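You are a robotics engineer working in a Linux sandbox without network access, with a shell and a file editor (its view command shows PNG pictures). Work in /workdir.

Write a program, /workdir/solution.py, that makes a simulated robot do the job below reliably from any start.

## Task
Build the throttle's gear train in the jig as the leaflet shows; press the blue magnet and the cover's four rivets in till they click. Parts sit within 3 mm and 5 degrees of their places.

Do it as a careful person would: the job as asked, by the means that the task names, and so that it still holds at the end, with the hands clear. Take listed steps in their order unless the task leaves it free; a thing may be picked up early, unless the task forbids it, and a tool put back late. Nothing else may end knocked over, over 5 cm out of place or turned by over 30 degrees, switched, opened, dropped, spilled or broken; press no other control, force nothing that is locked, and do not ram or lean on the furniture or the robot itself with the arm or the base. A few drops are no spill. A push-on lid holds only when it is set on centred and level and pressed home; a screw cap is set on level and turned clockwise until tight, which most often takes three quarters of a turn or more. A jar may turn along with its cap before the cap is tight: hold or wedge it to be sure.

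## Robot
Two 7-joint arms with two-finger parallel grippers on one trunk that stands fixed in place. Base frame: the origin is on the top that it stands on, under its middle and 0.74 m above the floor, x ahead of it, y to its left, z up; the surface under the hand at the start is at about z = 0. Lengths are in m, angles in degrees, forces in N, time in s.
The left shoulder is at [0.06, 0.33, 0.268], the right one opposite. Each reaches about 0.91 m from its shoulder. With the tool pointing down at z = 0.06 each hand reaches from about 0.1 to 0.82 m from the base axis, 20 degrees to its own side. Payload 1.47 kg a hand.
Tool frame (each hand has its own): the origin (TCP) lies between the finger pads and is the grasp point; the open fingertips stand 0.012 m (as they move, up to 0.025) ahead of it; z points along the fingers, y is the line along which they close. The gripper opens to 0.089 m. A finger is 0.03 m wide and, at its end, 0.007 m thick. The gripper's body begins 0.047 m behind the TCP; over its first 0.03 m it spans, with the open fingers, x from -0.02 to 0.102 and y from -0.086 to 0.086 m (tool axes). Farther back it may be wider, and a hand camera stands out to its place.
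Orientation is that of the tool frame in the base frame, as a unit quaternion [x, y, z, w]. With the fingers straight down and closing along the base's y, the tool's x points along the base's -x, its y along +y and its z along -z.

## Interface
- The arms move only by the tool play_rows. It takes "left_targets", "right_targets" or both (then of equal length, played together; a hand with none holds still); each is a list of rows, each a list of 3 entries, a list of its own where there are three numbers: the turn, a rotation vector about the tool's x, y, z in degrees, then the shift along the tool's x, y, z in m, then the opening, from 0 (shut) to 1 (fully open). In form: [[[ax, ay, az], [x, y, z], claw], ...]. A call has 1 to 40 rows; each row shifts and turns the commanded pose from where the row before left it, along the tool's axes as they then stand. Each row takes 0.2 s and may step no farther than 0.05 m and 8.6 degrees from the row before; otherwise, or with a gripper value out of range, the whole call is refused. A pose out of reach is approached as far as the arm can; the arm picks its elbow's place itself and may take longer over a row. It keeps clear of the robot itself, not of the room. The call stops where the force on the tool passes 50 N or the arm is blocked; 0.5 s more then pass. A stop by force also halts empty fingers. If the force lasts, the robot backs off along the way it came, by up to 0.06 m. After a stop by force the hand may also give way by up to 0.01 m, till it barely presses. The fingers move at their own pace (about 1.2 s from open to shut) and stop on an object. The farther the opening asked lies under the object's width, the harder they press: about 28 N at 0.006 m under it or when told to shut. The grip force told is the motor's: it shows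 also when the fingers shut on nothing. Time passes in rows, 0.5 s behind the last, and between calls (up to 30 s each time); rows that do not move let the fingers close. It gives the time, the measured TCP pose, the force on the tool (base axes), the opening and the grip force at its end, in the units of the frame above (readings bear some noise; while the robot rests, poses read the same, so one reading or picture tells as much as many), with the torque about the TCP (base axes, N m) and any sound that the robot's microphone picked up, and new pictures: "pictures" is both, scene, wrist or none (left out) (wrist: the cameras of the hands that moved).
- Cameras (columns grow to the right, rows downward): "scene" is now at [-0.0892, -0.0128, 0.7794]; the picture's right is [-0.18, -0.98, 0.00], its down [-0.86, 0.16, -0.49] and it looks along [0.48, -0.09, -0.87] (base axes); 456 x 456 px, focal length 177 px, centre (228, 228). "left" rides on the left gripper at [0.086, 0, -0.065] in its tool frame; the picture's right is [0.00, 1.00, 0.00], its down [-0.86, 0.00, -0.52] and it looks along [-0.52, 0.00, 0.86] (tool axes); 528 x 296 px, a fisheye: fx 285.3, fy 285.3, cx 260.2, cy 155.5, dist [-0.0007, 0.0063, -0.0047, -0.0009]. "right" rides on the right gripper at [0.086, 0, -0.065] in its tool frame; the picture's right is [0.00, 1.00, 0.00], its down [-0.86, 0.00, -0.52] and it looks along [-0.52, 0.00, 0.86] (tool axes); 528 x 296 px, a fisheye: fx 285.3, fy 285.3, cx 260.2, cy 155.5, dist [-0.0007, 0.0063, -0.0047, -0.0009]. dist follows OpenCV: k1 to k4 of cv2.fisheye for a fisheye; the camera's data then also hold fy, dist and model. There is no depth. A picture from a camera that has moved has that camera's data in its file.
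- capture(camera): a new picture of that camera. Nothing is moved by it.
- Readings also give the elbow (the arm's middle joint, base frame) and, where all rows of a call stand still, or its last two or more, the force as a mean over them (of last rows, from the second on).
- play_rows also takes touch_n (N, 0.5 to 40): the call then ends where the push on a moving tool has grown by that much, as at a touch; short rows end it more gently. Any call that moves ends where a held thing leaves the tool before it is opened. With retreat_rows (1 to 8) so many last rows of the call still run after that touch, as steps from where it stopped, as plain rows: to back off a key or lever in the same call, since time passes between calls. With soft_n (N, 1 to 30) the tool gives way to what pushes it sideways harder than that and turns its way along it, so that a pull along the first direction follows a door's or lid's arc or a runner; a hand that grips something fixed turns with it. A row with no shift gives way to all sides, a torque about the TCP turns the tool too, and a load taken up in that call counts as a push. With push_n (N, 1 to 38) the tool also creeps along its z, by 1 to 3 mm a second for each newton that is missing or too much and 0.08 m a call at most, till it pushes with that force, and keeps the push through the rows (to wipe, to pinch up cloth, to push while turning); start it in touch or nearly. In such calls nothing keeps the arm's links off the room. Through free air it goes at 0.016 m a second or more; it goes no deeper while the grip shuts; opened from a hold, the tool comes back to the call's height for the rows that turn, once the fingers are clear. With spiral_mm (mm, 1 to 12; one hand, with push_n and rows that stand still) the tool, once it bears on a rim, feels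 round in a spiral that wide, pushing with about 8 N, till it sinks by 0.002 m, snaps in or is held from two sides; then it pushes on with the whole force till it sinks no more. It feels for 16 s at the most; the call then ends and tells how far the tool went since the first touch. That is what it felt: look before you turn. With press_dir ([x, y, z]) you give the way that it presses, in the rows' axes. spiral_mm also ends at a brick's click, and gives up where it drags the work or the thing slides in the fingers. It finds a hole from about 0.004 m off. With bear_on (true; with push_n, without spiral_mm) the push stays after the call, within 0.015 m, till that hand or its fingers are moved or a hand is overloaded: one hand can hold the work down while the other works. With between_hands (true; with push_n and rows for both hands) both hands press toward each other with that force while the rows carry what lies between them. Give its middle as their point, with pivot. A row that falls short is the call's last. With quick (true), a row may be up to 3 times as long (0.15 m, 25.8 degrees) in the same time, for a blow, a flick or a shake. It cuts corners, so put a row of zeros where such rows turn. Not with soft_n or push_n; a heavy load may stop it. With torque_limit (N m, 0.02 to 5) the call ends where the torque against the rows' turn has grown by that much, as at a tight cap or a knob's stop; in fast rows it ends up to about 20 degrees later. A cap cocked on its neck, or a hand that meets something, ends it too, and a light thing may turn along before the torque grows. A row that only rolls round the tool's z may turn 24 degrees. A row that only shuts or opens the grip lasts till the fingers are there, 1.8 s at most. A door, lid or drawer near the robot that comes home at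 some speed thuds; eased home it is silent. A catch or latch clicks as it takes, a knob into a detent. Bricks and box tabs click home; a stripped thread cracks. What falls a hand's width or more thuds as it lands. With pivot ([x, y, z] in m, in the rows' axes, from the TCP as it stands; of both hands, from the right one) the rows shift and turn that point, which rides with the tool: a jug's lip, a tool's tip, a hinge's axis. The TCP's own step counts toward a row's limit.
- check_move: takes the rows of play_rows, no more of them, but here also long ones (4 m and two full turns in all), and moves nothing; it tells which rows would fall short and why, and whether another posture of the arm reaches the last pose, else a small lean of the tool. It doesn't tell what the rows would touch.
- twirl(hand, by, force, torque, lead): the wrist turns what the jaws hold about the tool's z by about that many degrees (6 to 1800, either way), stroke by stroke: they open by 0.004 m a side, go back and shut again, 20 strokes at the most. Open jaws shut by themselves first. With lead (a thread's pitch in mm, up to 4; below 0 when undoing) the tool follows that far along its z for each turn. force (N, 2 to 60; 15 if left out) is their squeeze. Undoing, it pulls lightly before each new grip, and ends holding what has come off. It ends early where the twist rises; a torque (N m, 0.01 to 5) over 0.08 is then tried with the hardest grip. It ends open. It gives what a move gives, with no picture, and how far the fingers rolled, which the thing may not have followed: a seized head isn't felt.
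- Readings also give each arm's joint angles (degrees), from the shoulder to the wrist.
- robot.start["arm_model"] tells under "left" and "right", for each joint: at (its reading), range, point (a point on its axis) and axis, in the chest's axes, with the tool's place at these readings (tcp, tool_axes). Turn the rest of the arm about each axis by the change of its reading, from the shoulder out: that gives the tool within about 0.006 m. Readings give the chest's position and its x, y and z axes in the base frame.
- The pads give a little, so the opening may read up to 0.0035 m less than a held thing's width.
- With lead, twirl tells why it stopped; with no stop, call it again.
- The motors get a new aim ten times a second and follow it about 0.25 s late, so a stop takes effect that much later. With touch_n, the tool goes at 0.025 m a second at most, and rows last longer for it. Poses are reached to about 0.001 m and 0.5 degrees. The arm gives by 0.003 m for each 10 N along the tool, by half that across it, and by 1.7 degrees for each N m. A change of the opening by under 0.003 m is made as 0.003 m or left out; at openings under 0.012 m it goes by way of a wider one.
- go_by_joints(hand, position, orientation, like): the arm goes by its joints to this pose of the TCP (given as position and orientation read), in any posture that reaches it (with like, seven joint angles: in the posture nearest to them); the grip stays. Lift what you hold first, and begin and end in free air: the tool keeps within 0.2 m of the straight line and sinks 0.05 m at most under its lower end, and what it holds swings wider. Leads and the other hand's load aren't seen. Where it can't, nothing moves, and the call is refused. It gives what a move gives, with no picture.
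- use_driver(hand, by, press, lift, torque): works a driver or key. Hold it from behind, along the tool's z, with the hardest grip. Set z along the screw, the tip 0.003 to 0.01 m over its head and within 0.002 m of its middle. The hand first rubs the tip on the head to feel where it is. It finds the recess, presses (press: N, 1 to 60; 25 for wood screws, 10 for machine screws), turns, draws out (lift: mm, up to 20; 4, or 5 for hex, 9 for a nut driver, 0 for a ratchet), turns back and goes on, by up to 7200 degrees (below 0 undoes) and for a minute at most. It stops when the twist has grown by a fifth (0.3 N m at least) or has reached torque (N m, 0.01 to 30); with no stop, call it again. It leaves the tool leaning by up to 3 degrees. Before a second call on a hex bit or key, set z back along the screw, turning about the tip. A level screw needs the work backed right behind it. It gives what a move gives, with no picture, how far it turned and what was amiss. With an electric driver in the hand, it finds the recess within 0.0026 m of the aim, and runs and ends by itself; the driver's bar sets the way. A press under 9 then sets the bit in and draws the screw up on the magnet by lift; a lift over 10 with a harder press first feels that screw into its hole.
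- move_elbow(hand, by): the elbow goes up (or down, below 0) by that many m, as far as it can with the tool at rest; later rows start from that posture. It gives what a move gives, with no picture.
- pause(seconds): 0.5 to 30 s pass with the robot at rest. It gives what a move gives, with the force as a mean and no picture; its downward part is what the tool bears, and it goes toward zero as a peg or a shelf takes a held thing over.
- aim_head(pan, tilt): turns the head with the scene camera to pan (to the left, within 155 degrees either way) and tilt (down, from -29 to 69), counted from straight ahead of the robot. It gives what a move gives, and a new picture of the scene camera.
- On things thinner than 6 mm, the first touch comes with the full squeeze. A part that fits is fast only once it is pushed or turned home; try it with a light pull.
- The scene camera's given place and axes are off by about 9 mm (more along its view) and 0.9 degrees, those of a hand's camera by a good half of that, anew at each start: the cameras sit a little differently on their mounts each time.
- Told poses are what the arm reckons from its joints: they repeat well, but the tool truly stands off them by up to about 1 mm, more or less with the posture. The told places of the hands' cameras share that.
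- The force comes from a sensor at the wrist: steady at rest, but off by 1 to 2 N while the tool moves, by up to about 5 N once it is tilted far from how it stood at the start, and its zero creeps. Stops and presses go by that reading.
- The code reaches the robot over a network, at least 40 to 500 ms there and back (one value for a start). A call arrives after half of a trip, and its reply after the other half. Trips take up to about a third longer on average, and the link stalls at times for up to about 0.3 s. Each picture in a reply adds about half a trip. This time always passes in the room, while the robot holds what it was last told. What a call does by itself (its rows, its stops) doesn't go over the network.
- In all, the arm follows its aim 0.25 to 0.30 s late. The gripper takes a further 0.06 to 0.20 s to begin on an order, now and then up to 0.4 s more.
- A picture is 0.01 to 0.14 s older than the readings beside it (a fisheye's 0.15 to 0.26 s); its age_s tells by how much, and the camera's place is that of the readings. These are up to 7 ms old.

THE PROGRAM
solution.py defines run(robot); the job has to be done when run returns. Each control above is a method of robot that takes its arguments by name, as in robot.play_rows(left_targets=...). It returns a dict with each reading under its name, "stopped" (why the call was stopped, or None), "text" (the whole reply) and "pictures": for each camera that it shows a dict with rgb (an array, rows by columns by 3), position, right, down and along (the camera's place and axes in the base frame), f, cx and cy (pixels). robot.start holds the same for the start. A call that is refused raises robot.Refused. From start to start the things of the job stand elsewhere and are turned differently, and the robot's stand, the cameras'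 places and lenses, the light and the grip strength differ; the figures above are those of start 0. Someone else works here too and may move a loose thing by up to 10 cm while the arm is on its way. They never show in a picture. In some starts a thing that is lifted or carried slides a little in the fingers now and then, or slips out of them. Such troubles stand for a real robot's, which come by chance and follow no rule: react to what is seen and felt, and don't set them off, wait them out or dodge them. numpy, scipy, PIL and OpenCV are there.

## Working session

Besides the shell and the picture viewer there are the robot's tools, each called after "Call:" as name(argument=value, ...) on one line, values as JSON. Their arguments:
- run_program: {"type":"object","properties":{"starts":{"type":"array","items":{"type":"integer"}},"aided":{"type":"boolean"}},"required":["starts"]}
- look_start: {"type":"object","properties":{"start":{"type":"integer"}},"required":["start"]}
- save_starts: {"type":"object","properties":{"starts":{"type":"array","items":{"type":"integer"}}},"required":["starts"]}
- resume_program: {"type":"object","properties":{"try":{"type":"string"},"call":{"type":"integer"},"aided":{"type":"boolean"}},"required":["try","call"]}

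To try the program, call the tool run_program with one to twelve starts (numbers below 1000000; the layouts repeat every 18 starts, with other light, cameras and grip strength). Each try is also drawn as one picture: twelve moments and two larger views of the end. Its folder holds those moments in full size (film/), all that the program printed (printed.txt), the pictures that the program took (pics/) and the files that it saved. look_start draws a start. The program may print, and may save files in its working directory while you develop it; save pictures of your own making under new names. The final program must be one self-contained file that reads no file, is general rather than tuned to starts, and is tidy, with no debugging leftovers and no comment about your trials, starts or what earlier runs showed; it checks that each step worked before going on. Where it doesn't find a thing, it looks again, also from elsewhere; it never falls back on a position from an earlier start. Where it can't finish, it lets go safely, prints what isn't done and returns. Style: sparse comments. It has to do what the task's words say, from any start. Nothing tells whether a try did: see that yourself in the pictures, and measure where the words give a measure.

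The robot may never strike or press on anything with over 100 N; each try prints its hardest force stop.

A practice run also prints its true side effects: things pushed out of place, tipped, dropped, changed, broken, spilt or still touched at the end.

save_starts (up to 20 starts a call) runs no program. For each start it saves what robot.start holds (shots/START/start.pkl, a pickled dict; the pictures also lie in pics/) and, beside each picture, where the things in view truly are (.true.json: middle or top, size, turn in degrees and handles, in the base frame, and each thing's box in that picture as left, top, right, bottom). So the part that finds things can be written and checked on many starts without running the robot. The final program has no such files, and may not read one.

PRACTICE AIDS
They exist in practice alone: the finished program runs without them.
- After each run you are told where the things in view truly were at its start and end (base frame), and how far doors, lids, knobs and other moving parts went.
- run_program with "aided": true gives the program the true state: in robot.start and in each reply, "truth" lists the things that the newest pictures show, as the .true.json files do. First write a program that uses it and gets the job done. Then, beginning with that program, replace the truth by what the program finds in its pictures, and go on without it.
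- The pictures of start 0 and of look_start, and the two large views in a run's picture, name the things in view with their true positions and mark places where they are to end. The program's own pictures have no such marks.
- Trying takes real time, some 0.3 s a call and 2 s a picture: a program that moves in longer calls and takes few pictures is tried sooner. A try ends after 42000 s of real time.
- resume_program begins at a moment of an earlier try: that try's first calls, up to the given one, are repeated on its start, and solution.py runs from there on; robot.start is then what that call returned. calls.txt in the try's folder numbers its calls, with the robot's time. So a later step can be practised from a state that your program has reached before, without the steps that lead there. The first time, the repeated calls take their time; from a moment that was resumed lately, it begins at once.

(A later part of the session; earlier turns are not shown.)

```bash
cd /workdir && sed -n 340,356p src/a_core.py; cat src/c_jig.py src/d_parts.py
```

```text
        shoulder, elbow, wrist = points[:, 1], points[:, 3], points[:, 5]
        flange = p - 0.25 * R[:, :, 2]
        bend = wrist + axes[:, 4] * (((elbow - wrist) * axes[:, 4]).sum(1, keepdims=True) * 0.65)
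        runs = [(shoulder, elbow, 5, 0.075), (elbow, bend, 3, 0.07), (bend, wrist, 5, 0.052), (wrist, flange, 3, 0.05)]
        centres = [a + f * (b - a) for a, b, n, _ in runs for f in np.linspace(0, 1, n + 1)[1:]]
        centres += [wrist + s * 0.035 * axes[:, 5] for s in (-1, 1)]
        return np.stack(centres, 1), np.array([r for _, _, n, r in runs for _ in range(n)] + [0.05, 0.05])


class Arm:
    def __init__(self, robot, hand, readings):
        self.robot, self.hand, self.readings = robot, hand, readings
        self.chain = Chain(robot.start, hand)
        self.mount = np.zeros(6)
        self.aim = self.pose
        self.opening = self.width
        self.held = self.parking = self.jig = None
# ---------------------------------------------------------------- finding the jig

def patch(prisms, z, step, without=(), grow=0.0):
    """Points at height z (mm) over the prisms' footprint."""
    def under(solids):
        level = [(Pose(frame.p * [1, 1, 0], frame.R), size) for frame, size in solids]
        return distance(level, points, reach=0.1)

    points = plane_grid(Pose(), 0.16, 0.16, step * MM).reshape(-1, 3)
    keep = under(prisms) < grow * MM
    if without:
        keep &= under(without) > 0
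    return points[keep] + UP * z * MM


def match(terms, around, half, step, yaws, rises=(0.0,)):
    """Slides and turns a pattern over the bench; a term is ([(view, image)], level points, weight)."""
    reach = int(max(np.linalg.norm(points[:, :2], axis=1).max() for _, points, _ in terms) / step) + 2
    n = np.ceil(np.broadcast_to(half, 2) / step).astype(int)
    best = (-np.inf, None)
    for rise in rises:
        levels = [plane_grid(around.moved(UP * (points[0, 2] + rise)), *(n + reach) * step, step) for _, points, _ in terms]
        maps = [sum(view.sample(image, level) for view, image in term[0]) for term, level in zip(terms, levels)]
        for yaw in yaws:
            score = 0
            for image, (_, points, weight) in zip(maps, terms):
                cells = np.rint((points @ turn(UP, yaw).T)[:, :2] / step).astype(int) + reach
                kernel = np.zeros((2 * reach + 1,) * 2, np.float32)
                np.add.at(kernel, tuple(cells.T), weight / len(points))
                score = score + cv2.matchTemplate(image, kernel, cv2.TM_CCORR)
            at = np.array(np.unravel_index(score.argmax(), score.shape))
            if score.max() > best[0]:
                best = (float(score.max()), around @ flat(*(at - n) * step, yaw, rise))
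    return best


def bench_maps(view, around):
    """How much each pixel looks like the blue mat, and how much lighter than the mat it is."""
    points = plane_grid(around, 0.25, 0.4, 0.01)
    seen = view.inside(view.project(points))
    blue, light = (view.sample(image, points)[seen] for image in (view.blue, view.light))
    mat = blue >= np.percentile(blue, 50)
    return (np.clip(view.blue / np.median(blue[mat]) * 2.5 - 0.7, 0, 1).astype(np.float32),
            np.clip((view.light - np.median(light[mat])) / 0.4, -1, 1).astype(np.float32))


def find_jig(view, around, half, step, yaws):
    """The jig's rough pose: a light housing with a dark pocket over a dark plate on the mat."""
    blue, light = bench_maps(view, around)
    eye = around.inv() @ view.eye
    pocket = [prism(0, MOTOR_Y, 0, 1, r=13)]
    housing = patch(egg(0, 1, 34, 25), FLOOR + 3, step / MM, [prism(0, MOTOR_Y, 0, 1, r=17)])
    plate = patch([prism(0, 28, 0, 1, 62, 82)], 11.5, step / MM)
    mat = patch([prism(0, 28, 0, 1, 82, 102)], 0, step / MM, [prism(0, 28, 0, 1, 68, 88)])
    plate, mat = (points[~hidden(JIG, eye, points)] for points in (plate, mat))
    terms = [(blue, mat, 1), (blue, housing, -0.5), (blue, plate, -0.5), (light, housing, 0.6),
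             (light, plate, -0.3), (light, patch(pocket, FLOOR, step / MM), -0.3)]
    return match([([(view, image)], points, weight) for image, points, weight in terms], around, half, step, yaws)


def find_holes(view, jig):
    """The jig's pose that lays the pattern of its small holes over the picture."""
    terms = []
    for z in (POST_TOP, BOSS_TOP):
        centres = [mm(x, y, z) for x, y, top, _ in JIG_HOLES if top == z]
        for radii, weight in (((0.7, 2), -1), ((4.2, 5.2), 1)):
            points = np.vstack([ring(c, r * MM, 12)[0] for c in centres for r in radii])
            terms.append(([(view, view.light)], points, weight * len(centres) / 5))
    return match(terms, jig, 0.022, 0.7 * MM, np.arange(-3, 3.1, 1), np.arange(-15, 16, 5) * MM)


def hole_edges(view, jig, holes, reach, in_sight=None):
    """Rim points of the dark holes in the jig's frame, with their places and normals in the picture."""
    rings = [ring(mm(x, y, z), r * MM, 24 if r < 8 else 48) for x, y, z, r in holes]
    points, outward = (np.vstack(v) for v in zip(*rings))
    uv, normal = view.normals(jig @ points, np.cross(UP, outward) @ jig.R.T, outward @ jig.R.T)
    uv, strength = view.edges(view.grey, uv, normal, reach)
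    keep = strength > 0.06 * ndi.map_coordinates(view.grey, (uv + 2 * normal).T[::-1], order=1) + 2
    if in_sight:
        keep &= in_sight(jig @ (points + UP * MM))
    return points[keep], uv[keep], normal[keep]


def calibrate(views, guesses, mount, jig):
    """Fits the camera's mount and the jig's pose to pictures of the jig's holes."""
    def unpack(x):
        return jig @ flat(x[0], x[1], np.degrees(x[2])), [x[3:9] + e for e in x[9:].reshape(-1, 6)]

    def residuals(x):
        pose, errors = unpack(x)
        out = [((view.project(pose @ points, e) - uv) * normal).sum(1) * 0.6
               for view, e, (points, uv, normal) in zip(views, errors, seen)]
        return np.concatenate(out + [x[3:6] / 0.02, x[6:9] / 0.03, x[9:] / 0.0005])

    x = np.r_[np.zeros(3), mount, np.zeros(6 * len(views))]
    for reach in (2.5, 1.5):
        seen = [hole_edges(view, guess, JIG_HOLES, reach) for view, guess in zip(views, guesses)]
        fit = least_squares(residuals, x, loss='soft_l1', f_scale=0.3, x_scale=1e-3, max_nfev=40)
        x = fit.x
        pose, errors = unpack(x)
        mount[:] = x[3:9]
        guesses = [view.pose() @ view.pose(e).inv() @ pose for view, e in zip(views, errors)]
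    return pose, guesses, float(np.median(np.abs(fit.fun))) / 0.6


def locate_station(cell):
    """Finds the jig with the head camera, which tells where the arms may go."""
    picture = cell.readings['pictures'].get('scene')
    for pan, tilt in ((0, 62), (-20, 58), (20, 58), (0, 50), (0, 68), (None, None)):
        if picture is not None:
            view = View(picture, np.zeros(6))
            _, rough = find_jig(view, flat(0.35, 0), (0.27, 0.45), 0.005, range(-80, 81, 6))
            score, jig = find_jig(view, rough, 0.03, 0.003, range(-12, 13, 2))
            if score > 1.45:
                cell.jig, cell.unseen = jig, placed(jig, UNSEEN)
                cell.fixtures = {'jig': placed(jig, JIG), 'sign': placed(jig, SIGN_FRAME)}
                return
        if pan is None:
            raise Trouble('the jig was not found')
        for arm in cell.arms.values():
            aside = arm.chain.shoulder + [0.27, 0, 0.1]
            arm.line(Pose(aside, arm.pose.R))
        picture = cell.arms['left'].call('aim_head', pan=pan, tilt=tilt)['pictures']['scene']


def calibrate_hand(cell, arm):
    """Looks at the jig from above and from four sides, turning only the wrist between the sides."""
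    view = cell.look_at(cell.jig @ mm(0, 31, 90), 0.26, arms=[arm])
    _, jig = find_jig(view, cell.jig, 0.05, 0.002, range(-10, 11, 2))
    score, guess = find_holes(view, jig)
    if score < 0.35:
        raise Trouble("the jig's holes were not found")
    views, guesses = [view], [guess]
    jig, guesses, _ = calibrate(views, guesses, arm.mount, jig)
    plans = cell.ranked(arm, [Pose(jig @ mm(0, 31, 170), tool_axes(yaw)) for yaw in range(0, 360, 45)], np.zeros(8))
    if not plans:
        raise Trouble('the jig is out of reach')
    q = plans[0][2].copy()
    for last in np.array([135, 45, -45, -135]) * (1 if arm.joints[6] > 0 else -1):
        q[6] = last
        cell.travel(arm, q)
        view = cell.look(arm)
        score, guess = find_holes(view, jig)
        if score > 0.35:
            views.append(view)
            guesses.append(guess)
    jig, _, miss = calibrate(views, guesses, arm.mount, jig)
    if len(views) < 4 or miss > 0.6:
        raise Trouble('the hand camera could not be calibrated')
    cell.jig = arm.jig = jig
    cell.fixtures['jig'] = placed(jig, JIG)
# ---------------------------------------------------------------- the loose parts

# Round parts from the foot up, as they stand when fitted: (z0, z1, radius, colour) in mm.
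PROFILES = {
    'motor': [(0, 3, 13, 'black'), (3, 50, 14.5, 'grey'), (50, 64, 5.5, 'brass')],
    'axle': [(0, 46, 3, 'grey')],
    'spring': [(0, 12, 15.3, 'brass')],
    'gear': [(0, 7.5, 28, 'orange'), (7.5, 16, 9.7, 'orange')],
    'magnet': [(0, 13, 9.8, 'blue')],
    'idler': [(0, 12, 6.9, 'white'), (12, 18.3, 20, 'white'), (18.3, 27, 7.2, 'white')],
    'rivet': [(0, 16, 2.9, 'red'), (16, 26, 7, 'red')],
}
BORES = {'spring': (12.9, 12.9), 'gear': (4, 4), 'magnet': (4, 6.5), 'idler': (3.4, 3.4)}
# Tilts at which a round part can lie on the bench, the usual one first.
RESTS = {'motor': (0, 90, 180), 'axle': (90, 0), 'spring': (0, 90), 'gear': (0, 180, 155), 'magnet': (0, 180, 90),
         'idler': (0, 42, 180, 147), 'rivet': (90, 76, 110, 180)}
PLAIN = ('white', 'grey', 'black')
EAR_TOP, COVER_TOP, PLUG_TOP, PLUG_Y = 25.5, 47, 69, 26
COVER = (egg(0, COVER_TOP, 36, 27) + [prism(0, PLUG_Y, COVER_TOP, PLUG_TOP, 9.5, 17)]
         + [prism(0, y, 22, EAR_TOP, abs(x), 0, 8.2) for x, y in POSTS[:2]])
HOLDER = [prism(40, 312.6, 0, 20, 25, 50), prism(40, 312.6, 0, 3, 25, 67)] + [prism(40, y, 3, 6, r=4) for y in (254, 371)]
RACK = [prism(-80, -202, 0, 20, 20, 78), prism(-80, -202, 0, 3, 20, 94)] + [prism(-80, y, 3, 6, r=4) for y in (-115, -289)]
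AXLE_STAND = mm(40, 347.6, 6)
# Where each part goes, and the height of its foot as it first meets the jig, as it is let go and when it is home.
SEATS = {'motor': ([(0, MOTOR_Y)], FLOOR, 44, 42), 'axle': ([(0, AXLE_Y)], BOSS_TOP, 72, 72),
         'spring': ([(0, 0)], SHAFT_TOP, 78, 78), 'gear': ([(0, 0)], SHAFT_TOP, 90, 90),
         'magnet': ([(0, 0)], SHAFT_TOP, 107, 106), 'idler': ([(0, AXLE_Y)], 118, 86, 86),
         'cover': ([(0, 0)], 119, 78, 78), 'rivet': (POSTS, 103.5, 97.5, 87.5)}
LEAFLET_SLOPE = Pose(mm(-94, 0, 0), turn([0, 1, 0], 29.3))
LEAFLET = placed(LEAFLET_SLOPE, [prism(38, y, 0, 303, 40, 43) for y in range(-172, 173, 86)])
BENCH = (-400, 430, -620, 690)


def circle(x, y, z, r, n=20):
    return ring(mm(x, y, z), r * MM / np.cos(np.pi / n) ** 0.6, n)[0]


def oblong(x, y, z, hx, hy):
    return mm(*[(x + i * hx, y + j * hy, z) for i in (-1, 1) for j in (-1, 1)])


class Part:
    """A part of round profile; its frame lies in the middle of its foot."""

    pose = grasp = last_seen = None
    fitted = racked = dropped = False

    def __init__(self, name):
        self.name, self.profile, self.failures = name, PROFILES[name], []
        self.height = self.profile[-1][1]
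        self.middle = mm(0, 0, self.height / 2)
        self.colours = list(dict.fromkeys(section[3] for section in reversed(self.profile)))
        self.shape = [prism(0, 0, z0, z1, r=r) for z0, z1, r, _ in self.profile]
        self.rims = [(circle(0, 0, z0, r), circle(0, 0, z1, r)) for z0, z1, r, _ in self.profile]

    def lose(self, near):
        self.pose = self.grasp = None
        self.last_seen, self.racked = near, False

    def prisms(self):
        return placed(self.pose, self.shape)

    def outline(self):
        return np.vstack([rim for pair in self.rims for rim in pair])

    def lowest(self, pose):
        sine = np.hypot(*pose.axis[:2])
        return pose.p[2] + MM * min(z * pose.axis[2] - r * sine for z0, z1, r, _ in self.profile for z in (z0, z1))

    def rests(self):
        poses = [Pose(R=turn(UP, yaw) @ turn([0, 1, 0], tilt)) for tilt in RESTS[self.name]
                 for yaw in (range(0, 360, 24) if tilt % 180 else [0])]
        return [pose.moved(-UP * self.lowest(pose)) for pose in poses]

    def usual(self, pose):
        return abs(angle(pose.axis, UP) - RESTS[self.name][0]) < 3

    def faces(self, eye):
        """Convex patches (points, colour, amount) as seen from the eye, the hindmost first."""
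        level, out = eye[2] / MM, []
        for (z0, z1, _, colour), rims in sorted(zip(self.profile, self.rims),
                                                key=lambda s: -abs(level - (s[0][0] + s[0][1]) / 2)):
            out.append((np.vstack(rims), colour, {'grey': 0.35, 'white': 0.4}.get(colour, 1)))
            if not z0 < level < z1:
                out.append((rims[int(level > z0)], colour, 1))
        if self.name in BORES and not 0 < level < self.height:
            ends = [circle(0, 0, z, r) for z, r in zip((0, self.height), BORES[self.name])]
            out.append((np.vstack(ends), 'through', 0) if self.name == 'spring' else (ends[int(level > 0)], None, 0))
        return out


class Cover(Part):
    """Its frame lies over the shaft, level with its lower edge."""

    def __init__(self):
        self.name, self.profile, self.colours, self.failures = 'cover', None, ['black', 'white'], []
        self.height, self.middle, self.shape = PLUG_TOP, mm(0, PLUG_Y, 30), COVER
        self.rims = [np.vstack([circle(0, y, z, r, 32) for z in (0, COVER_TOP) for y, r in ((0, 36), (MOTOR_Y, 27))]),
                     np.vstack([oblong(0, PLUG_Y, z, 9.5, 17) for z in (COVER_TOP, PLUG_TOP)])]
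        self.ears = [np.vstack([circle(f * x, y, z, 8.2, 14) for f in (0.6, 1) for z in (22, EAR_TOP)]) for x, y in POSTS]

    def outline(self):
        return np.vstack([self.rims[0][::2], self.rims[1]] + [ear[28::2] for ear in self.ears])

    def lowest(self, pose):
        return (pose @ self.outline())[:, 2].min()

    def rests(self):
        return [flat(0, 0, yaw) for yaw in range(0, 360, 15)]

    def usual(self, pose):
        return True

    def faces(self, eye):
        holes = [np.vstack([circle(x, y, z, 3.6, 12) for z in (22, EAR_TOP)]) for x, y in POSTS]
        return ([(ear, 'black', 1) for ear in self.ears] + [(hole, 'through', 0) for hole in holes]
                + [(self.rims[0], 'black', 1), (oblong(0, -13.9, COVER_TOP, 9.5, 14.4), 'white', 0.85),
                   (self.rims[1], 'black', 1)])


class Holder(Part):
    """The block that the axle stands in; its frame is the jig's."""

    def __init__(self):
        self.colours, self.middle = ['grey'], mm(40, 325, 15)

    def outline(self):
        return np.vstack([oblong(40, 312.6, 3, 25, 67), oblong(40, 312.6, 20, 25, 50)])

    def lowest(self, pose):
        return pose.p[2]

    def faces(self, eye):
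        def level(z):
            return np.vstack([circle(40 + x, 312.6 + y, z, 3, 8) for x in (-22, 22) for y in np.linspace(-47, 47, 5)])

        flange = np.vstack([oblong(40, 312.6, 3, 22, y) for y in (20, 45, 67)])
        return [(flange, 'grey', 1), (np.vstack([level(0), level(20)]), 'grey', 0.4), (level(20), 'grey', 1)]
```

```bash
cd /workdir && cat src/e_vision.py src/f_survey.py
```

```text
# ---------------------------------------------------------------- seeing the parts

def ramp(x, middle, span):
    return np.clip(0.5 + (x - middle) / span, 0, 1).astype(np.float32)


def shades(view):
    """For each colour of the job, how much each pixel shows it; the mat sets the white balance."""
    if view.shades is None:
        r, g, b = view.colour.transpose(2, 0, 1)
        mat = (b > 1.3 * r) & (g > 1.1 * r) & (b > g) & (b < 1.7 * g) & (g > 25)
        gain = [48, 76, 96] / np.median(view.colour[mat], 0) if mat.mean() > 0.03 else 1
        colour = cv2.GaussianBlur((view.colour * gain).astype(np.float32), (0, 0), 0.6)
        r, g, b = colour.transpose(2, 0, 1)
        warmth = (r - b) / (r + b + 20)
        core = cv2.GaussianBlur(colour * np.maximum(r - b, 0.1)[..., None] ** 2, (0, 0), 1.3)
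        hue = (core[..., 1] - core[..., 2]) / np.maximum(core[..., 0] - core[..., 2], 1e-6)
        neutral = ramp(warmth, -0.15, 0.16) * (1 - ramp(warmth, 0.15, 0.15))
        view.shades = {
            'red': ramp(warmth, 0.25, 0.4) * (hue < 0.13),
            'orange': ramp(warmth, 0.3, 0.4) * ramp(r, 60, 40) * (hue >= 0.13) * (hue < 0.54),
            'brass': ramp((r + g - 2 * b) / (r + g + 2 * b + 60), 0.11, 0.12) * ramp(b, 115, -30) * (hue >= 0.54),
            'blue': ramp((b - 1.2 * g - 0.3 * r) / (b + 25), 0.1, 0.22),
            'white': ramp(np.minimum(r, b), 105, 70) * neutral,
            'grey': neutral * ramp(g, 40, 24),
            'black': ramp(75 - b - 1.5 * np.abs(b - r), 5, 36),
            'mat': 1 - ramp(warmth, -0.13, 0.14),
        }
    return view.shades


def fill(image, uv, value, scale=1):
    corners = np.rint(((np.clip(uv, -3000, 3000) + 0.5) * scale - 0.5) * 16).astype(np.int32)
    cv2.fillConvexPoly(image, cv2.convexHull(corners), value, cv2.LINE_8, 4)


def silhouette(view, prisms, grow=0.0):
    """The pixels that the prisms cover."""
    mask = np.zeros(view.grey.shape, np.uint8)
    around = np.round(ring((0, 0, 0), 1, 16)[1], 9)
    for frame, size in prisms:
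        rim = np.sign(around) * size[:3] + around * (size[3] + grow)
        points = frame @ np.vstack([rim + UP * f * (size[2] + grow) for f in np.linspace(-1, 1, 5)])
        ahead = unit(points - view.eye) @ view.told.axis > 0.05
        if ahead.sum() > 2:
            fill(mask, view.project(points[ahead]), 1)
    return mask > 0


def finger_mask(view):
    near = silhouette(view, placed(view.tool, finger_prisms(view.width)), 3 * MM)
    dark = cv2.dilate((shades(view)['black'] > 0.5).astype(np.uint8), np.ones((3, 3))) > 0
    return near & dark


class Sighting:
    """The piece of a picture around a part, to be compared with drawings of that part."""

    def __init__(self, view, part, pose, solids, margin=8 * MM):
        self.view, self.part = view, part
        outline = pose @ part.outline()
        uv = view.project(outline)
        self.pixel = norm(outline.mean(0) - view.eye) / view.focal[0]
        self.low = np.clip(uv.min(0) - margin / self.pixel - 3, 0, view.size - 4).astype(int)
        high = np.clip(uv.max(0) + margin / self.pixel + 4, self.low + 4, view.size).astype(int)
        box = np.s_[self.low[1]:high[1], self.low[0]:high[0]]
        self.seen = np.dstack([shades(view)[colour][box] for colour in part.colours])
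        probes = 0.85 * outline + 0.15 * outline.mean(0)
        middle = unit(outline.mean(0) - view.eye)
        solids = [(frame, size) for frame, size in solids
                  if norm(np.cross(frame.p - view.eye, middle)) < norm(size[:3]) + size[3] + 0.12]
        front = [solid for solid in solids if hidden([solid], view.eye, probes[::3]).any()]
        weight = 1.0 - (silhouette(view, front, MM) | finger_mask(view))[box]
        behind = silhouette(view, solids, 1.5 * MM)[box]
        self.weight = np.dstack([weight * (1 - 0.8 * behind * (colour in PLAIN)) for colour in part.colours])
        self.weight = self.weight.astype(np.float32)
        self.scale = 4 if weight.size < 6000 else 3 if weight.size < 20000 else 2
        self.share = float(view.inside(uv).mean() * self.mean(self.weight[..., :1], self.draw(pose).max(2, keepdims=True)))

    @staticmethod
    def mean(values, weights):
        return (values * weights).sum() / (weights.sum() + 1e-6)

    def draw(self, pose):
        h, w, n = self.seen.shape
        image = np.zeros((h * self.scale, w * self.scale, n), np.uint8)
        faces = self.part.faces(pose.inv() @ self.view.eye)
        uv = self.view.project(pose @ np.vstack([face[0] for face in faces])) - self.low
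        for (_, colour, amount), corners in zip(faces, np.split(uv, np.cumsum([len(face[0]) for face in faces]))):
            if colour == 'through':
                ends = [cv2.convexHull(end.astype(np.float32)) for end in np.split(corners, 2)]
                area, corners = cv2.intersectConvexConvex(*ends)
                if area <= 0:
                    continue
            fill(image, corners.reshape(-1, 2), [255 * amount * (c == colour) for c in self.part.colours], self.scale)
        return cv2.resize(image, (w, h), interpolation=cv2.INTER_AREA).reshape(h, w, n) / np.float32(255)

    def residual(self, pose, blur):
        stride = max(1, int(blur * 1.3))
        return cv2.GaussianBlur((self.draw(pose) - self.seen) * self.weight, (0, 0), blur)[::stride, ::stride].ravel()

    def likeness(self, pose):
        """Overlap and total of drawing and picture near the part."""
        drawn = cv2.GaussianBlur(self.draw(pose), (0, 0), 0.8).reshape(self.seen.shape)
        near = cv2.dilate((drawn.max(2) > 0.1).astype(np.uint8), np.ones((3, 3)), iterations=int(3 * MM / self.pixel) + 1)
        w = self.weight ** 2 * near[..., None]
        return np.array([2 * (w * drawn * self.seen).sum(), (w * (drawn ** 2 + self.seen ** 2)).sum() + 4])

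    def slide(self, pose, reach):
        """The pose shifted along the bench to where it matches best, and that match."""
        drawn, w = self.draw(pose), self.weight ** 2
        k = int(reach / self.pixel) + 1

        def correlate(a, b):
            return cv2.matchTemplate(cv2.copyMakeBorder(a, k, k, k, k, cv2.BORDER_CONSTANT), b, cv2.TM_CCORR)

        score = 2 * correlate(w * self.seen, drawn) - correlate(w, drawn ** 2)
        row, column = np.unravel_index(score.argmax(), score.shape)
        middle = pose @ self.part.middle
        shift = self.view.on_level(self.view.project(middle) + [column - k, row - k], middle[2]) - middle
        return float(score.max()), pose.moved(shift)


def likeness(sightings, pose):
    overlap, total = sum(s.likeness(pose) for s in sightings)
    return overlap / total


def fit(sightings, vary, spreads, blurs=(2.0, 0.9)):
    """The best pose of the family vary(x), where x is in mm or degrees and expected within spreads."""
    x, prior = np.zeros(len(spreads)), 1 / np.array(spreads, float)
    for blur in blurs:
        def residual(x):
            pose = vary(x)
            return np.concatenate([s.residual(pose, blur) for s in sightings] + [x * prior])

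        r = residual(x)
        for _ in range(7):
            J = np.stack([(residual(x + d) - residual(x - d)) / 0.8 for d in 0.4 * np.eye(len(x))], 1)
            step = np.linalg.solve(J.T @ J, -J.T @ r)
            trials = [(residual(x + f * step), x + f * step) for f in (2.2, 1, 0.4)]
            better, moved = min(trials, key=lambda trial: trial[0] @ trial[0])
            if better @ better >= r @ r:
                break
            r, x, change = better, moved, np.abs(moved - x).max()
            if change < 0.05 * blur:
                break
    return vary(x)


def nudged(part, pose, x, y, yaw=0.0, tilt=0.0, lift=0.0):
    """The pose shifted, turned and tipped about the part's middle, at the same height over the bench."""
    across = np.cross(UP, pose.axis) if abs(pose.axis[2]) < 0.999 else pose.R[:, 1]
    new = pose.turned(turn(UP, yaw) @ turn(across, tilt), pose @ part.middle)
    return new.moved(mm(x, y, lift) + UP * (part.lowest(pose) - part.lowest(new)))


def shifted(part, pose, x):
    return pose.turned(Rot.from_rotvec(x[3:], degrees=True).as_matrix(), pose @ part.middle).moved(x[:3] * MM)


def locate(part, views, spot, solids, reach=0.012):
    """Fits the part to the pictures near a spot; gives the likeness and the pose."""
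    guesses = [pose.moved((spot - pose @ part.middle) * [1, 1, 0]) for pose in part.rests()]
    sightings = [Sighting(view, part, guesses[0], solids, reach + 0.5 * norm(part.middle)) for view in views]
    first = max(sightings, key=lambda s: s.share / s.pixel)
    if first.share < 0.1:
        return 0.0, guesses[0]
    eyes = [view.eye - spot for view, s in zip(views, sightings) if s.share > 0.3]
    stereo = any(angle(a, b) > 18 for a in eyes for b in eyes)
    starts = []
    for _, pose in sorted((first.slide(pose, reach) for pose in guesses), key=lambda pair: -pair[0]):
        alike = [p for p in starts if abs(p.axis[2] - pose.axis[2]) < 0.01]
        if len(alike) < 2 and all(p.angle_to(pose) > 60 for p in alike):
            starts.append(pose)
    rests = [fit(sightings, lambda x: nudged(part, pose, *x), [30, 30, 60], (2.0,)) for pose in starts]
    rests.sort(key=lambda pose: (1 - likeness(sightings, pose)) * (0.75 if part.usual(pose) else 1))
    sightings = [Sighting(view, part, rests[0], solids) for view in views]
    best = fit(sightings, lambda x: nudged(part, rests[0], *x), [30, 30, 60], (0.9,))
    score = likeness(sightings, best)
    if score > 0.4 and stereo:
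        bar = (1 - score) * (0.65 if part.usual(best) else 1)
        for pose in rests[:1 if score > 0.96 or not part.profile else 5]:
            free = fit(sightings, lambda x: shifted(part, pose, x), [30] * 6)
            odd = part.lowest(free) > 2.5 * MM or angle(free.axis, best.axis) > 7
            if odd and part.lowest(free) > -2 * MM and 1 - likeness(sightings, free) < bar:
                best, score = free, likeness(sightings, free)
                bar = 1 - score
    return score, best
# ---------------------------------------------------------------- finding the parts

SURVEY = [(-130, 290), (90, 330), (100, 60), (-140, -20), (70, -270), (-130, -280)]
WIDER = [(-20, 450), (-20, -450), (-250, 130), (-250, -130), (150, -100), (-20, 170), (-20, -130),
         (220, 400), (220, -400), (-250, 450), (-250, -450)]
# The colour that gives a part away, the height of that patch and its area, in mm.
SIGNS = {'motor': ('brass', 58, 110), 'axle': ('grey', 3, 200), 'spring': ('brass', 6, 350),
         'gear': ('orange', 8, 2400), 'magnet': ('blue', 7, 250), 'idler': ('white', 16, 1200),
         'cover': ('black', 35, 7500), 'rivet': ('red', 7, 240)}


def find_leaflet(cell):
    """The leaflet's stand, by its lower edge and its corners against the mat."""
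    maps = [(view, (1 - 2 * shades(view)['mat']) * ~finger_mask(view) * ~silhouette(view, cell.fixtures['jig']))
            for view in cell.views]
    terms = []
    for length in (0.012, 0.06, 0.13):
        for ys, weight in ((np.arange(-200, 201, 10), 1), ([-205, -195, 195, 205], 0.5), ([-230, -220, 220, 230], -0.5)):
            terms.append((maps, LEAFLET_SLOPE @ np.array([[0, y * MM, length] for y in ys]), weight))
    terms.append((maps, mm(*[(x, y, 0) for x in (-100, -108) for y in range(-200, 201, 10)]), -1.5))
    score, pose = match(terms, cell.jig @ flat(0.28, 0), (0.12, 0.25), 0.005, range(-24, 25, 2))
    if score < 4:
        raise Trouble('the leaflet was not found')
    return pose


def on_bench(cell, point):
    x, y, _ = (cell.jig.inv() @ point) / MM
    return BENCH[0] < x < BENCH[1] and BENCH[2] < y < BENCH[3] and point[0] > -0.03


def patches(cell, view, part):
    """Where the part's colour shows and no known thing accounts for it."""
    colour, height, area = SIGNS[part.name]
    mask = shades(view)[colour] > (0.3 if colour == 'brass' else 0.5)
    kin = [p for other in cell.parts if other.pose is not None and other is not part
           and (colour in other.colours or colour in PLAIN) for p in other.prisms()]
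    if colour in PLAIN:
        kin += MAST + cell.bases() + cell.fixtures['jig'] + cell.fixtures['racks'] + cell.fixtures['leaflet']
    mask &= ~silhouette(view, kin, 3 * MM) & ~finger_mask(view)
    joined = cv2.dilate(mask.astype(np.uint8), np.ones((3, 3)), iterations=2 * (colour == 'brass'))
    n, labels, stats, centres = cv2.connectedComponentsWithStats(joined)
    sizes, out = np.bincount(labels[mask], minlength=n), []
    for size, uv in zip(sizes[1:], centres[1:]):
        point = view.on_level(uv, height * MM)
        ratio = size * (norm(point - view.eye) / view.focal[0] / MM) ** 2 / area
        if size > 5 and 0.15 < ratio < 3 and angle(view.eye - point, UP) < 58 and on_bench(cell, point):
            if not hidden(cell.fixtures['leaflet'], view.eye, point[None])[0]:
                out.append((point, min(ratio, 1 / ratio)))
    return out


def best_views(cell, views, spot, part, count=3):
    """The nearest pictures that show the spot well."""
    around, ranked = ring(spot, 0.01, 6)[0], []
    for view in views:
        if view.inside(view.project(spot), 12):
            seen = cell.sight(view, around, view.width, [part]).mean()
            if seen > 0.3:
                ranked.append((norm(view.eye - spot) * (2 - seen) * (1 + angle(view.eye - spot, UP) / 90), view))
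    return [view for _, view in sorted(ranked, key=lambda pair: pair[0])[:count]]


def search(cell, part, views):
    """Looks for the part in pictures already taken."""
    groups = []
    for view in views:
        for point, weight in patches(cell, view, part):
            group = next((g for g in groups if norm(g[0] - point) < 0.015 + 0.3 * norm(part.middle)), None)
            if group is None:
                groups.append([point, weight])
            else:
                group[:] = (group[0] * group[1] + point * weight) / (group[1] + weight), group[1] + weight
    found = []
    for spot, _ in sorted(groups, key=lambda g: -g[1])[:5]:
        good = best_views(cell, views, spot, part)
        if good:
            found.append(locate(part, good, spot, cell.solids([part]), 0.012 + 0.6 * norm(part.middle)))
            if found[-1][0] > 0.85:
                break
    score, pose = max(found, key=lambda pair: pair[0], default=(0, None))
    if score > 0.55:
        part.pose = pose
    return score > 0.55


def seek(cell, spots, since):
    """Looks at one spot after the other till every loose part is accounted for."""
    for spot in [None] + spots:
        if spot is not None:
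            try:
                cell.look_at(spot, 0.38, (0, 15, 30), avoid=[view.eye for view in cell.views[since:]])
            except Trouble:
                continue
        for part in cell.parts:
            if part.pose is None and part.grasp is None:
                search(cell, part, cell.views[since:][-12:])
        if all(part.pose is not None or part.grasp is not None for part in cell.parts):
            return True
    return False


def survey(cell):
    cell.fixtures['racks'] = placed(cell.jig, HOLDER + RACK)
    cell.parts = [Cover()] + [Part(name) for name in ['gear', 'idler', 'magnet', 'spring', 'motor', 'axle'] + 4 * ['rivet']]
    axle = cell.part('axle')
    axle.pose, axle.racked = cell.jig @ Pose(AXLE_STAND), True
    for x, y in SURVEY:
        try:
            cell.look_at(cell.jig @ mm(x, y, 0), 0.41, (0, 15))
        except Trouble as trouble:
            print('survey:', trouble)
    cell.fixtures['leaflet'] = placed(find_leaflet(cell), LEAFLET)
    for part in cell.parts:
        if part.pose is None:
            search(cell, part, cell.views)
    seek(cell, [cell.jig @ mm(x, y, 0) for x, y in WIDER + SURVEY], 0)
    cell.unseen = []
```

```bash
cd /workdir && cat src/g_grips.py src/i_job.py devlog.py devtruth.py devstate.py devresume.py
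```

```text
# ---------------------------------------------------------------- choosing a grip

# Sections of a part's profile that the fingers may hold, with a cost for each.
HOLDS = {'motor': {1: 0}, 'axle': {0: 0}, 'spring': {0: 0}, 'gear': {1: 0, 0: 6}, 'magnet': {0: 0},
         'idler': {2: 0, 1: 6, 0: 6}, 'rivet': {1: 0, 0: 6}}
# Tilts at which a part may be put down to be taken anew, the best first.
LAYS = {'motor': (0, 90), 'axle': (90,), 'spring': (0,), 'gear': (0, 25, 45), 'magnet': (0, 90),
        'idler': (0, 42), 'rivet': (90,), 'cover': (0,)}
SPINS = range(0, 360, 15)
HOVER = 0.045


class Grip:
    """The tool's pose in the part's frame, and the turns about the part's axis at which to try it."""

    def __init__(self, tool, width, cost, spins):
        self.tool, self.width, self.cost, self.spins = tool, width, cost, spins
        self.name = (round(width / MM), round(angle(tool.axis, -UP) / 15))


def levelled(pose):
    """The same pose of a round part, spun so that its y is level."""
    y = unit(np.cross(UP, pose.axis)) if abs(pose.axis[2]) < 0.9999 else pose.R[:, 1]
    return Pose(pose.p, np.array([np.cross(y, pose.axis), y, pose.axis]).T)


def side_grip(part, section, pitch, pose):
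    """The best place for the pads on a section, clear of the part's wider sections and the bench."""
    z0, z1, radius, _ = part.profile[section]
    R, width = tool_axes(0, pitch), 2 * radius * MM
    z, across, depth = (v.ravel() for v in np.meshgrid(np.arange(z0 + 1, z1, 0.5), np.arange(-13, 13.1), (4, 7)))
    tips = (np.outer(z, UP) - np.outer(across, R[:, 0]) + np.outer(depth, R[:, 2]))
    line = np.outer(np.arange(z0 + 0.25, z1, 0.5), UP)
    touch = []
    for error in (-1.3, 1.3):
        on_pad = (line + [error, 0, 0] - tips[:, None]) @ R
        touch.append(0.5 * ((np.abs(on_pad[..., 0]) < 14.5) & (on_pad[..., 2] < -0.3) & (on_pad[..., 2] > -30)).sum(1))
    touch = np.minimum(*touch)
    edge = np.array([(x, y * radius, -back) for x in np.linspace(-15, 15, 11) for y in (-1, 1) for back in (0, 8, 20)])
    points = (tips[:, None] + edge @ R.T) * MM
    wider = [solid for solid, other in zip(part.shape, part.profile) if other[2] > radius + 1]
    room = np.minimum(distance(wider, points), (pose @ points)[..., 2]).min(1)
    want = min(z1 - z0 - 1, 9 if part.name != 'axle' else 13)
    score = np.minimum(touch, want) + 0.12 * points[..., 2].min(1) / MM - 0.02 * np.abs(across)
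    score += 0.6 * np.minimum(room / MM, 2)
    score[(room < 0.9 * MM) | (touch < 0.45 * want)] = -np.inf
    best = score.argmax()
    if np.isfinite(score[best]):
        return Pose(tips[best] * MM - R[:, 2] * tip_reach(width), R), width, 0.5 * max(0, want - touch[best])


def grips(part, lying):
    """The ways to hold the part when it lies like that, the best first."""
    out = []
    if not part.profile:
        for yaw, width, cost in ((0, 34, 0.7), (90, 19, 0), (180, 34, 0.7), (270, 19, 0)):
            for pitch in (0, -15, 15, -30, 30):
                R = tool_axes(yaw, pitch)
                tool = Pose(mm(0, PLUG_Y, 54 + abs(pitch) / 7) - R[:, 2] * tip_reach(width * MM), R)
                out.append(Grip(tool, width * MM, cost + abs(pitch) / 9, [0]))
        return sorted(out, key=lambda grip: grip.cost)
    upright = abs(lying.axis[2]) > 0.985
    for section, cost in HOLDS[part.name].items():
        for pitch in range(-165, 181, 15):
            for side in (0,) if upright else (0, 180):
                pose = lying @ flat(0, 0, side)
                slant = angle(pose.R @ tool_axes(0, pitch)[:, 2], -UP)
                found = side_grip(part, section, pitch, pose) if slant < 78 else None
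                if found:
                    spins = SPINS if upright else [side + k for k in (0, -20, 20, -45, 45, -70, 70)]
                    awkward = (slant / 50) ** 2 + (min(abs(pitch), 90) / 50) ** 2 + 1.2 * (pitch != 0)
                    out.append(Grip(*found[:2], cost + found[2] + awkward, spins))
    if abs(lying.axis[2]) < 0.45:
        width = part.height * MM
        for side in (1, -1):
            R = Rot.align_vectors([side * UP, lying.R.T @ -UP], [[0, 1, 0], UP], [100, 1])[0].as_matrix()
            for across in (0, -11, 11):
                tip = part.middle + R @ mm(across, 0, min(5, max(s[2] for s in part.profile) - 1.5))
                out.append(Grip(Pose(tip - R[:, 2] * tip_reach(width), R), width, 14 + abs(across) / 10, [0]))
    return sorted(out, key=lambda grip: grip.cost)


def stations(cell, part, tools, width, margins, rises, costs, arms, without=(), least=1.2 * MM):
    """For each arm the best of these tool poses that it can come down to: (cost, index, posture, opening)."""
    keep, openings, extra = [], [], []
    left = [k for k, tool in enumerate(tools) if tool.axis[2] < -0.2]
    for k, margin in enumerate(margins):
        opening = min(max(width + 2 * margin, 0.013), FULL_OPEN)
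        room = np.full(len(left), 0.02)
        for rise, size in [(0, opening), (0, width + MM)] + [(rise, opening) for rise in rises]:
            free = np.flatnonzero(room > least)
            if len(free):
                poses = [tools[left[i]].moved(UP * rise) for i in free]
                room[free] = np.minimum(room[free], cell.hand_room(poses, size, [part, *without]))
        for i, gap in zip(left, room):
            if gap > least:
                keep.append(i)
                openings.append(opening)
                extra.append(costs[i] + 0.6 * k + 3 * max(0, 1 - gap / (5 * MM)) ** 2)
        left = [i for i, gap in zip(left, room) if gap < 3 * MM]
    best = {}
    for arm in arms if keep else ():
        for cost, k, q in cell.ranked(arm, [tools[i] for i in keep], extra)[:4]:
            high, strain = arm.chain.solve([tools[keep[k]].moved(UP * rises[-1])], [q], 16)
            if np.isfinite(strain[0]) and cell.arm_room(arm, high, cell.parking(cell.other(arm)))[0] > 0:
                best[arm] = (cost + 0.3 * strain[0], keep[k], high[0], openings[k])
                break
    return best


class Plan:
    def __init__(self, cost, arm, grip, source, spin, posture, opening):
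        self.cost, self.arm, self.grip, self.source = cost, arm, grip, source
        self.spin, self.posture, self.opening = spin, posture, opening


def plan_move(cell, part, sources, targets, rise, without=(), most=np.inf):
    """The best arm and grip to bring the part from a source to a target; both are (pose, cost)."""
    best = None
    for grip in grips(part, sources[0][0]):
        if grip.cost > min(best.cost - 0.8 if best else np.inf, most):
            break
        options = [(pose, spin, cost) for pose, cost in sources for spin in grip.spins[:max(1, 24 // len(sources))]]
        tools = [pose @ flat(0, 0, spin) @ grip.tool for pose, spin, _ in options]
        costs = [8 * tool.R[2, 1] ** 2 + option[2] for tool, option in zip(tools, options)]
        picks = stations(cell, part, tools, grip.width, (6 * MM, 2.5 * MM), (0.012, 0.028, HOVER), costs,
                         cell.arms.values(), without)
        if picks:
            for arm, (cost, *_) in put_stations(cell, part, grip.tool, grip.width, targets, rise, picks, without).items():
                pick_cost, k, posture, opening = picks[arm]
                cost += grip.cost + pick_cost + 2 * part.failures.count((arm.hand, grip.name))
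                if best is None or cost < best.cost:
                    best = Plan(cost, arm, grip, *options[k][:2], posture, opening)
    return best


def put_stations(cell, part, tool, width, targets, rise, arms, without=(), least=1.2 * MM):
    return stations(cell, part, [pose @ tool for pose, _ in targets], width, (2.5 * MM,), (rise / 3, rise),
                    [cost for _, cost in targets], arms, without, least)


def free_places(cell, part, tilt, count=7):
    """Poses at that tilt on free spots of the bench, with costs that favour room and the middle."""
    spots = plane_grid(flat(0.33, 0, 0, 0.005), 0.18, 0.45, 0.03).reshape(-1, 3)
    spots = spots[[on_bench(cell, spot) for spot in spots]]
    room = np.minimum(*[distance(cell.solids([part]) + cell.bases(), spots + UP * z, reach=0.2) for z in (0, 0.06)])
    room -= np.linalg.norm(part.outline() - part.middle, axis=1).max()
    costs = 3 * np.maximum(0, 1 - room / 0.07) ** 2 + 100 * (room < 0.012) + (spots[:, 1] / 0.3) ** 2
    costs += (np.maximum(0, 0.22 - spots[:, 0]) / 0.08) ** 2
    out = []
    for _ in range(count):
        k = costs.argmin()
        for yaw in range(0, 360, 30):
            pose = Pose(R=turn(UP, yaw) @ turn([0, 1, 0], tilt))
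            out.append((pose.moved((spots[k] - pose @ part.middle) * [1, 1, 0] - UP * part.lowest(pose)), costs[k]))
        costs = costs + 100 * (np.linalg.norm(spots - spots[k], axis=1) < 0.07)
    return [(pose, cost) for pose, cost in out if cost < 100]
# ---------------------------------------------------------------- the job

ORDER = ['motor', 'axle', 'spring', 'gear', 'magnet', 'idler', 'cover'] + 4 * ['rivet']


def spun(part, pose):
    return [(pose @ flat(0, 0, spin), 0) for spin in (SPINS if part.profile else [0])]


def lying_over(cell, part):
    """The loose parts that would be swept along if this one were lifted."""
    sweep = np.vstack([part.pose @ (f * part.outline()) + UP * z for f in (1, 0.7) for z in (0.004, 0.01, 0.02)])
    return [other for other in cell.parts if other is not part and not other.fitted and other.pose is not None
            and (other.pose @ other.middle)[2] > (part.pose @ part.middle)[2] + 2 * MM
            and distance(other.prisms(), sweep).min() < 0]


def lay_anew(cell, part):
    """Moves a part to a free spot of the bench where it can be taken as its seat demands."""
    for tilt in LAYS[part.name]:
        places = free_places(cell, part, tilt)
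        for _ in range(4):
            onward = places and plan_move(cell, part, places, *seats(cell, part, cell.jig), most=5.9)
            if not onward and tilt == LAYS[part.name][0]:
                break
            targets = spun(part, onward.source) if onward else places
            plan = targets and plan_move(cell, part, [(part.pose, 0)], targets, HOVER)
            if plan:
                note('relay', part.name, tilt, plan.arm.hand, plan.grip.name, round(plan.cost, 1), onward and (np.round(onward.source.p, 2), round(onward.cost, 1)))
                take(cell, part, plan)
                lay(cell, plan.arm, targets)
                return True
            if not onward:
                break
            places = [place for place in places if norm(place[0].p - onward.source.p) > 0.03]
    return False


def fetch(cell, part):
    """Takes the part in a grip that suits its seat, or does a step toward that; gives the arm that holds it."""
    inspect(cell, part)
    blockers = lying_over(cell, part)
    if not blockers:
        plan = plan_move(cell, part, [(part.pose, 0)], *seats(cell, part, cell.jig), most=5.9)
        if plan:
            note('plan', plan.arm.hand, plan.grip.name, round(plan.cost, 1), np.round(plan.grip.tool.p / MM, 1), round(plan.opening / MM))
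            take(cell, part, plan)
            return plan.arm
        if lay_anew(cell, part):
            return None
        near = [other for other in cell.parts if other is not part and not other.fitted]
        blockers = sorted(near, key=lambda other: norm(other.pose.p - part.pose.p))[:1]
    for other in blockers:
        inspect(cell, other)
        if lay_anew(cell, other):
            return None
    raise Trouble(f'no grip was found for the {part.name}')


def recover(cell):
    """Brings the hands clear after a trouble, and gives up a part that has left the fingers."""
    for arm in cell.arms.values():
        arm.aim = arm.pose
        if arm.held and not holds(arm):
            part, arm.held = arm.held, None
            part.lose(arm.pose @ part.grasp @ part.middle)
            part.dropped = True
            arm.grip(min(FULL_OPEN, arm.width + 0.012))
        if cell.hand_room([arm.pose], arm.width)[0] < 0.02 or arm.held:
            arm.line(arm.aim.moved(UP * HOVER), 0.01)


def fit_part(cell, name):
    for attempt in range(8):
        save_state(cell, name)
        part = cell.part(name)
        try:
            arm = next((arm for arm in cell.arms.values() if arm.held), None)
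            if arm:
                lay(cell, arm, free_places(cell, arm.held, LAYS[arm.held.name][0]))
            arm = fetch(cell, part)
            if arm:
                insert(cell, arm)
                if name in ('magnet', 'rivet'):
                    press(cell, part)
                return
        except Trouble as trouble:
            print(f'{name}: {trouble}')
            recover(cell)
    raise Trouble(f'the {name} is not in its place')


def run(robot):
    cell = Cell(robot)
    locate_station(cell)
    for arm in cell.arms.values():
        calibrate_hand(cell, arm)
    survey(cell)
    for name in ORDER:
        fit_part(cell, name)
    for arm in cell.arms.values():
        cell.park(arm)
import pickle, sys, time
_log = open('log.txt', 'w')
_call = Arm.call
_N = [0]; _T0 = time.time()
_print = print
def print(*a):
    _print(*a); _print(f'#', *a, file=_log, flush=True)
def note(*a):
    _print(f'#', *a, file=_log, flush=True)
def _r(v, n=1): return np.round(np.array(v, float), n).tolist()
def _logged(self, control, **kw):
    t0 = time.process_time()
    try: rep = _call(self, control, **kw)
    except Exception as e:
        _print('REFUSED', control, e, kw.get('like'), file=_log, flush=True); raise
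    _N[0] += 1
    who = sys._getframe(1); names = []
    while who and len(names) < 4:
        if who.f_code.co_name not in ('play', '_look', '_logged'): names.append(who.f_code.co_name)
        who = who.f_back
    opts = {k: (_r(v, 2) if k == 'press_dir' else v) for k, v in kw.items() if k not in ('hand', 'position', 'orientation', 'camera', 'like') and not k.endswith('targets')}
    rows = kw.get(self.hand + '_targets')
    extra = [l for l in rep['text'].split('\n') if not l.startswith(('t:', 'left_', 'right_', 'chest', 'head pan', 'pictures', 'left joints', 'right joints'))]
    _print(_N[0], f"t{self.readings['t']} c{t0:.0f} r{time.time()-_T0:.0f}", self.hand[0], '<'.join(names), len(rows) if rows else '', opts or '', 'p', _r(self.pose.p*1e3), 'F', _r(self.force), 'w', round(self.width*1e3, 1), 'g', rep.get(self.hand+'_grip_force'), ('J' + str(np.round(self.joints).astype(int))) if control == 'go_by_joints' else '', ' | '.join(extra), file=_log, flush=True)
    return rep
Arm.call = _logged
_look0 = Arm.look
def _look(self):
    view = _look0(self)
    f = sys._getframe(1)
    while f.f_code.co_name in ('look', 'look_at'): f = f.f_back
    who = f.f_code.co_name
    view.name = f'v_{_N[0]:03d}_{who}'
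    pickle.dump(dict(rgb=view.rgb, focal=view.focal, centre=view.centre, dist=view.dist, told=(view.told.p, view.told.R), tool=(view.tool.p, view.tool.R), width=view.width, mount=view.mount.copy(), hand=self.hand, truth=self.readings.get('truth')), open(view.name + '.pkl', 'wb'))
    return view
Arm.look = _look
TRUE_NAMES = {'drive motor': 'motor', 'idler axle': 'axle', 'coil spring': 'spring', 'throttle gear': 'gear', 'idler gear': 'idler', 'gear cover': 'cover', 'magnet rotor': 'magnet', 'push rivet': 'rivet'}
def true_pose(t):
    c = np.array(t['centre']); n = TRUE_NAMES.get(t['name'])
    if n is None: return flat(c[0], c[1], t['yaw'] + 90)
    if n == 'cover': return flat(c[0], c[1], t['yaw'] + 90, c[2] - 0.0345) @ flat(0, -0.0253)
    h = PROFILES[n][-1][1] * MM
    return Pose(c, turn(UP, t['yaw']) @ turn([0, 1, 0], t['tilt'])) @ Pose([0, 0, -h / 2])
_TR = {}
def versus(cell, part, pose):
    c = pose @ (part.middle if part.profile else mm(0, 25.3, 34.5))
    T = [t for t in cell.readings.get('truth') or [] if TRUE_NAMES.get(t['name']) == part.name]
    if not T: return f'at {np.round(c / MM, 1)} tilt {angle(pose.axis, UP):.0f}'
    t = min(T, key=lambda t: norm(np.array(t['centre']) - c))
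    return f"err {np.round((c - t['centre']) / MM, 1)} tilt {angle(pose.axis, UP):.0f}/{t['tilt']} yaw {heading(pose.axis if abs(pose.axis[2]) < 0.99 else pose.R[:, 0]):.0f}/{t['yaw']}"
def truth_in_jig(cell, name):
    return [(np.round(cell.jig.inv() @ np.array(t['centre']) / MM, 1).tolist(), t['tilt'], t['yaw']) for t in cell.readings.get('truth') or [] if TRUE_NAMES.get(t['name']) == name]
def _enc(o):
    if isinstance(o, Pose): return ('Pose', o.p, o.R)
    if isinstance(o, (list, tuple)): return type(o)(_enc(v) for v in o)
    if isinstance(o, dict): return {k: _enc(v) for k, v in o.items()}
    return o
def _dec(o):
    if isinstance(o, tuple) and len(o) == 3 and isinstance(o[0], str) and o[0] == 'Pose': return Pose(o[1], o[2])
    if isinstance(o, (list, tuple)): return type(o)(_dec(v) for v in o)
    if isinstance(o, dict): return {k: _dec(v) for k, v in o.items()}
    return o
_KEYS = ('pose', 'grasp', 'fitted', 'failures', 'racked', 'last_seen', 'dropped', 'pressed', 'seat', 'moves', 'width')
def save_state(cell, label):
    d = dict(jig=cell.jig, fixtures=cell.fixtures, arms={h: dict(mount=a.mount, jig=a.jig, aim=a.aim, opening=a.opening, parking=a.parking, held=cell.parts.index(a.held) if a.held else None) for h, a in cell.arms.items()},
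             parts=[(p.name, {k: getattr(p, k) for k in _KEYS if hasattr(p, k)}) for p in cell.parts], n=_N[0])
    pickle.dump(_enc(d), open(f's_{_N[0]:03d}.pkl', 'wb')); note('STATE', _N[0], label)
def load_state(robot, path):
    d = _dec(pickle.load(open(path, 'rb'))); cell = Cell(robot); cell.jig, cell.fixtures = d['jig'], d['fixtures']; _N[0] = d['n']
    for name, attrs in d['parts']:
        p = Cover() if name == 'cover' else Part(name); p.__dict__.update(attrs); cell.parts.append(p)
    for h, a in d['arms'].items():
        cell.arms[h].__dict__.update(a); cell.arms[h].held = None if a['held'] is None else cell.parts[a['held']]
    return cell
def slid(cell, arm):
    """truth against the believed grasp, in tool axes"""
    part = arm.held; pose = arm.pose @ part.grasp
    c = pose @ (part.middle if part.profile else mm(0, 25.3, 34.5))
    T = [t for t in cell.readings.get('truth') or [] if TRUE_NAMES.get(t['name']) == part.name]
    if not T: return None
    t = min(T, key=lambda t: norm(np.array(t['centre']) - c))
    return f"{np.round(arm.pose.R.T @ (t['centre'] - c) / MM, 1)} tilt {t['tilt']}/{angle(pose.axis, UP):.0f}"
def run(robot):
    cell = load_state(robot, '/workdir/runs/' + RESUME)
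    done = [p.name for p in cell.parts if p.fitted]
    for name in ORDER[len(done):]:
        fit_part(cell, name)
    for arm in cell.arms.values():
        cell.park(arm)
```

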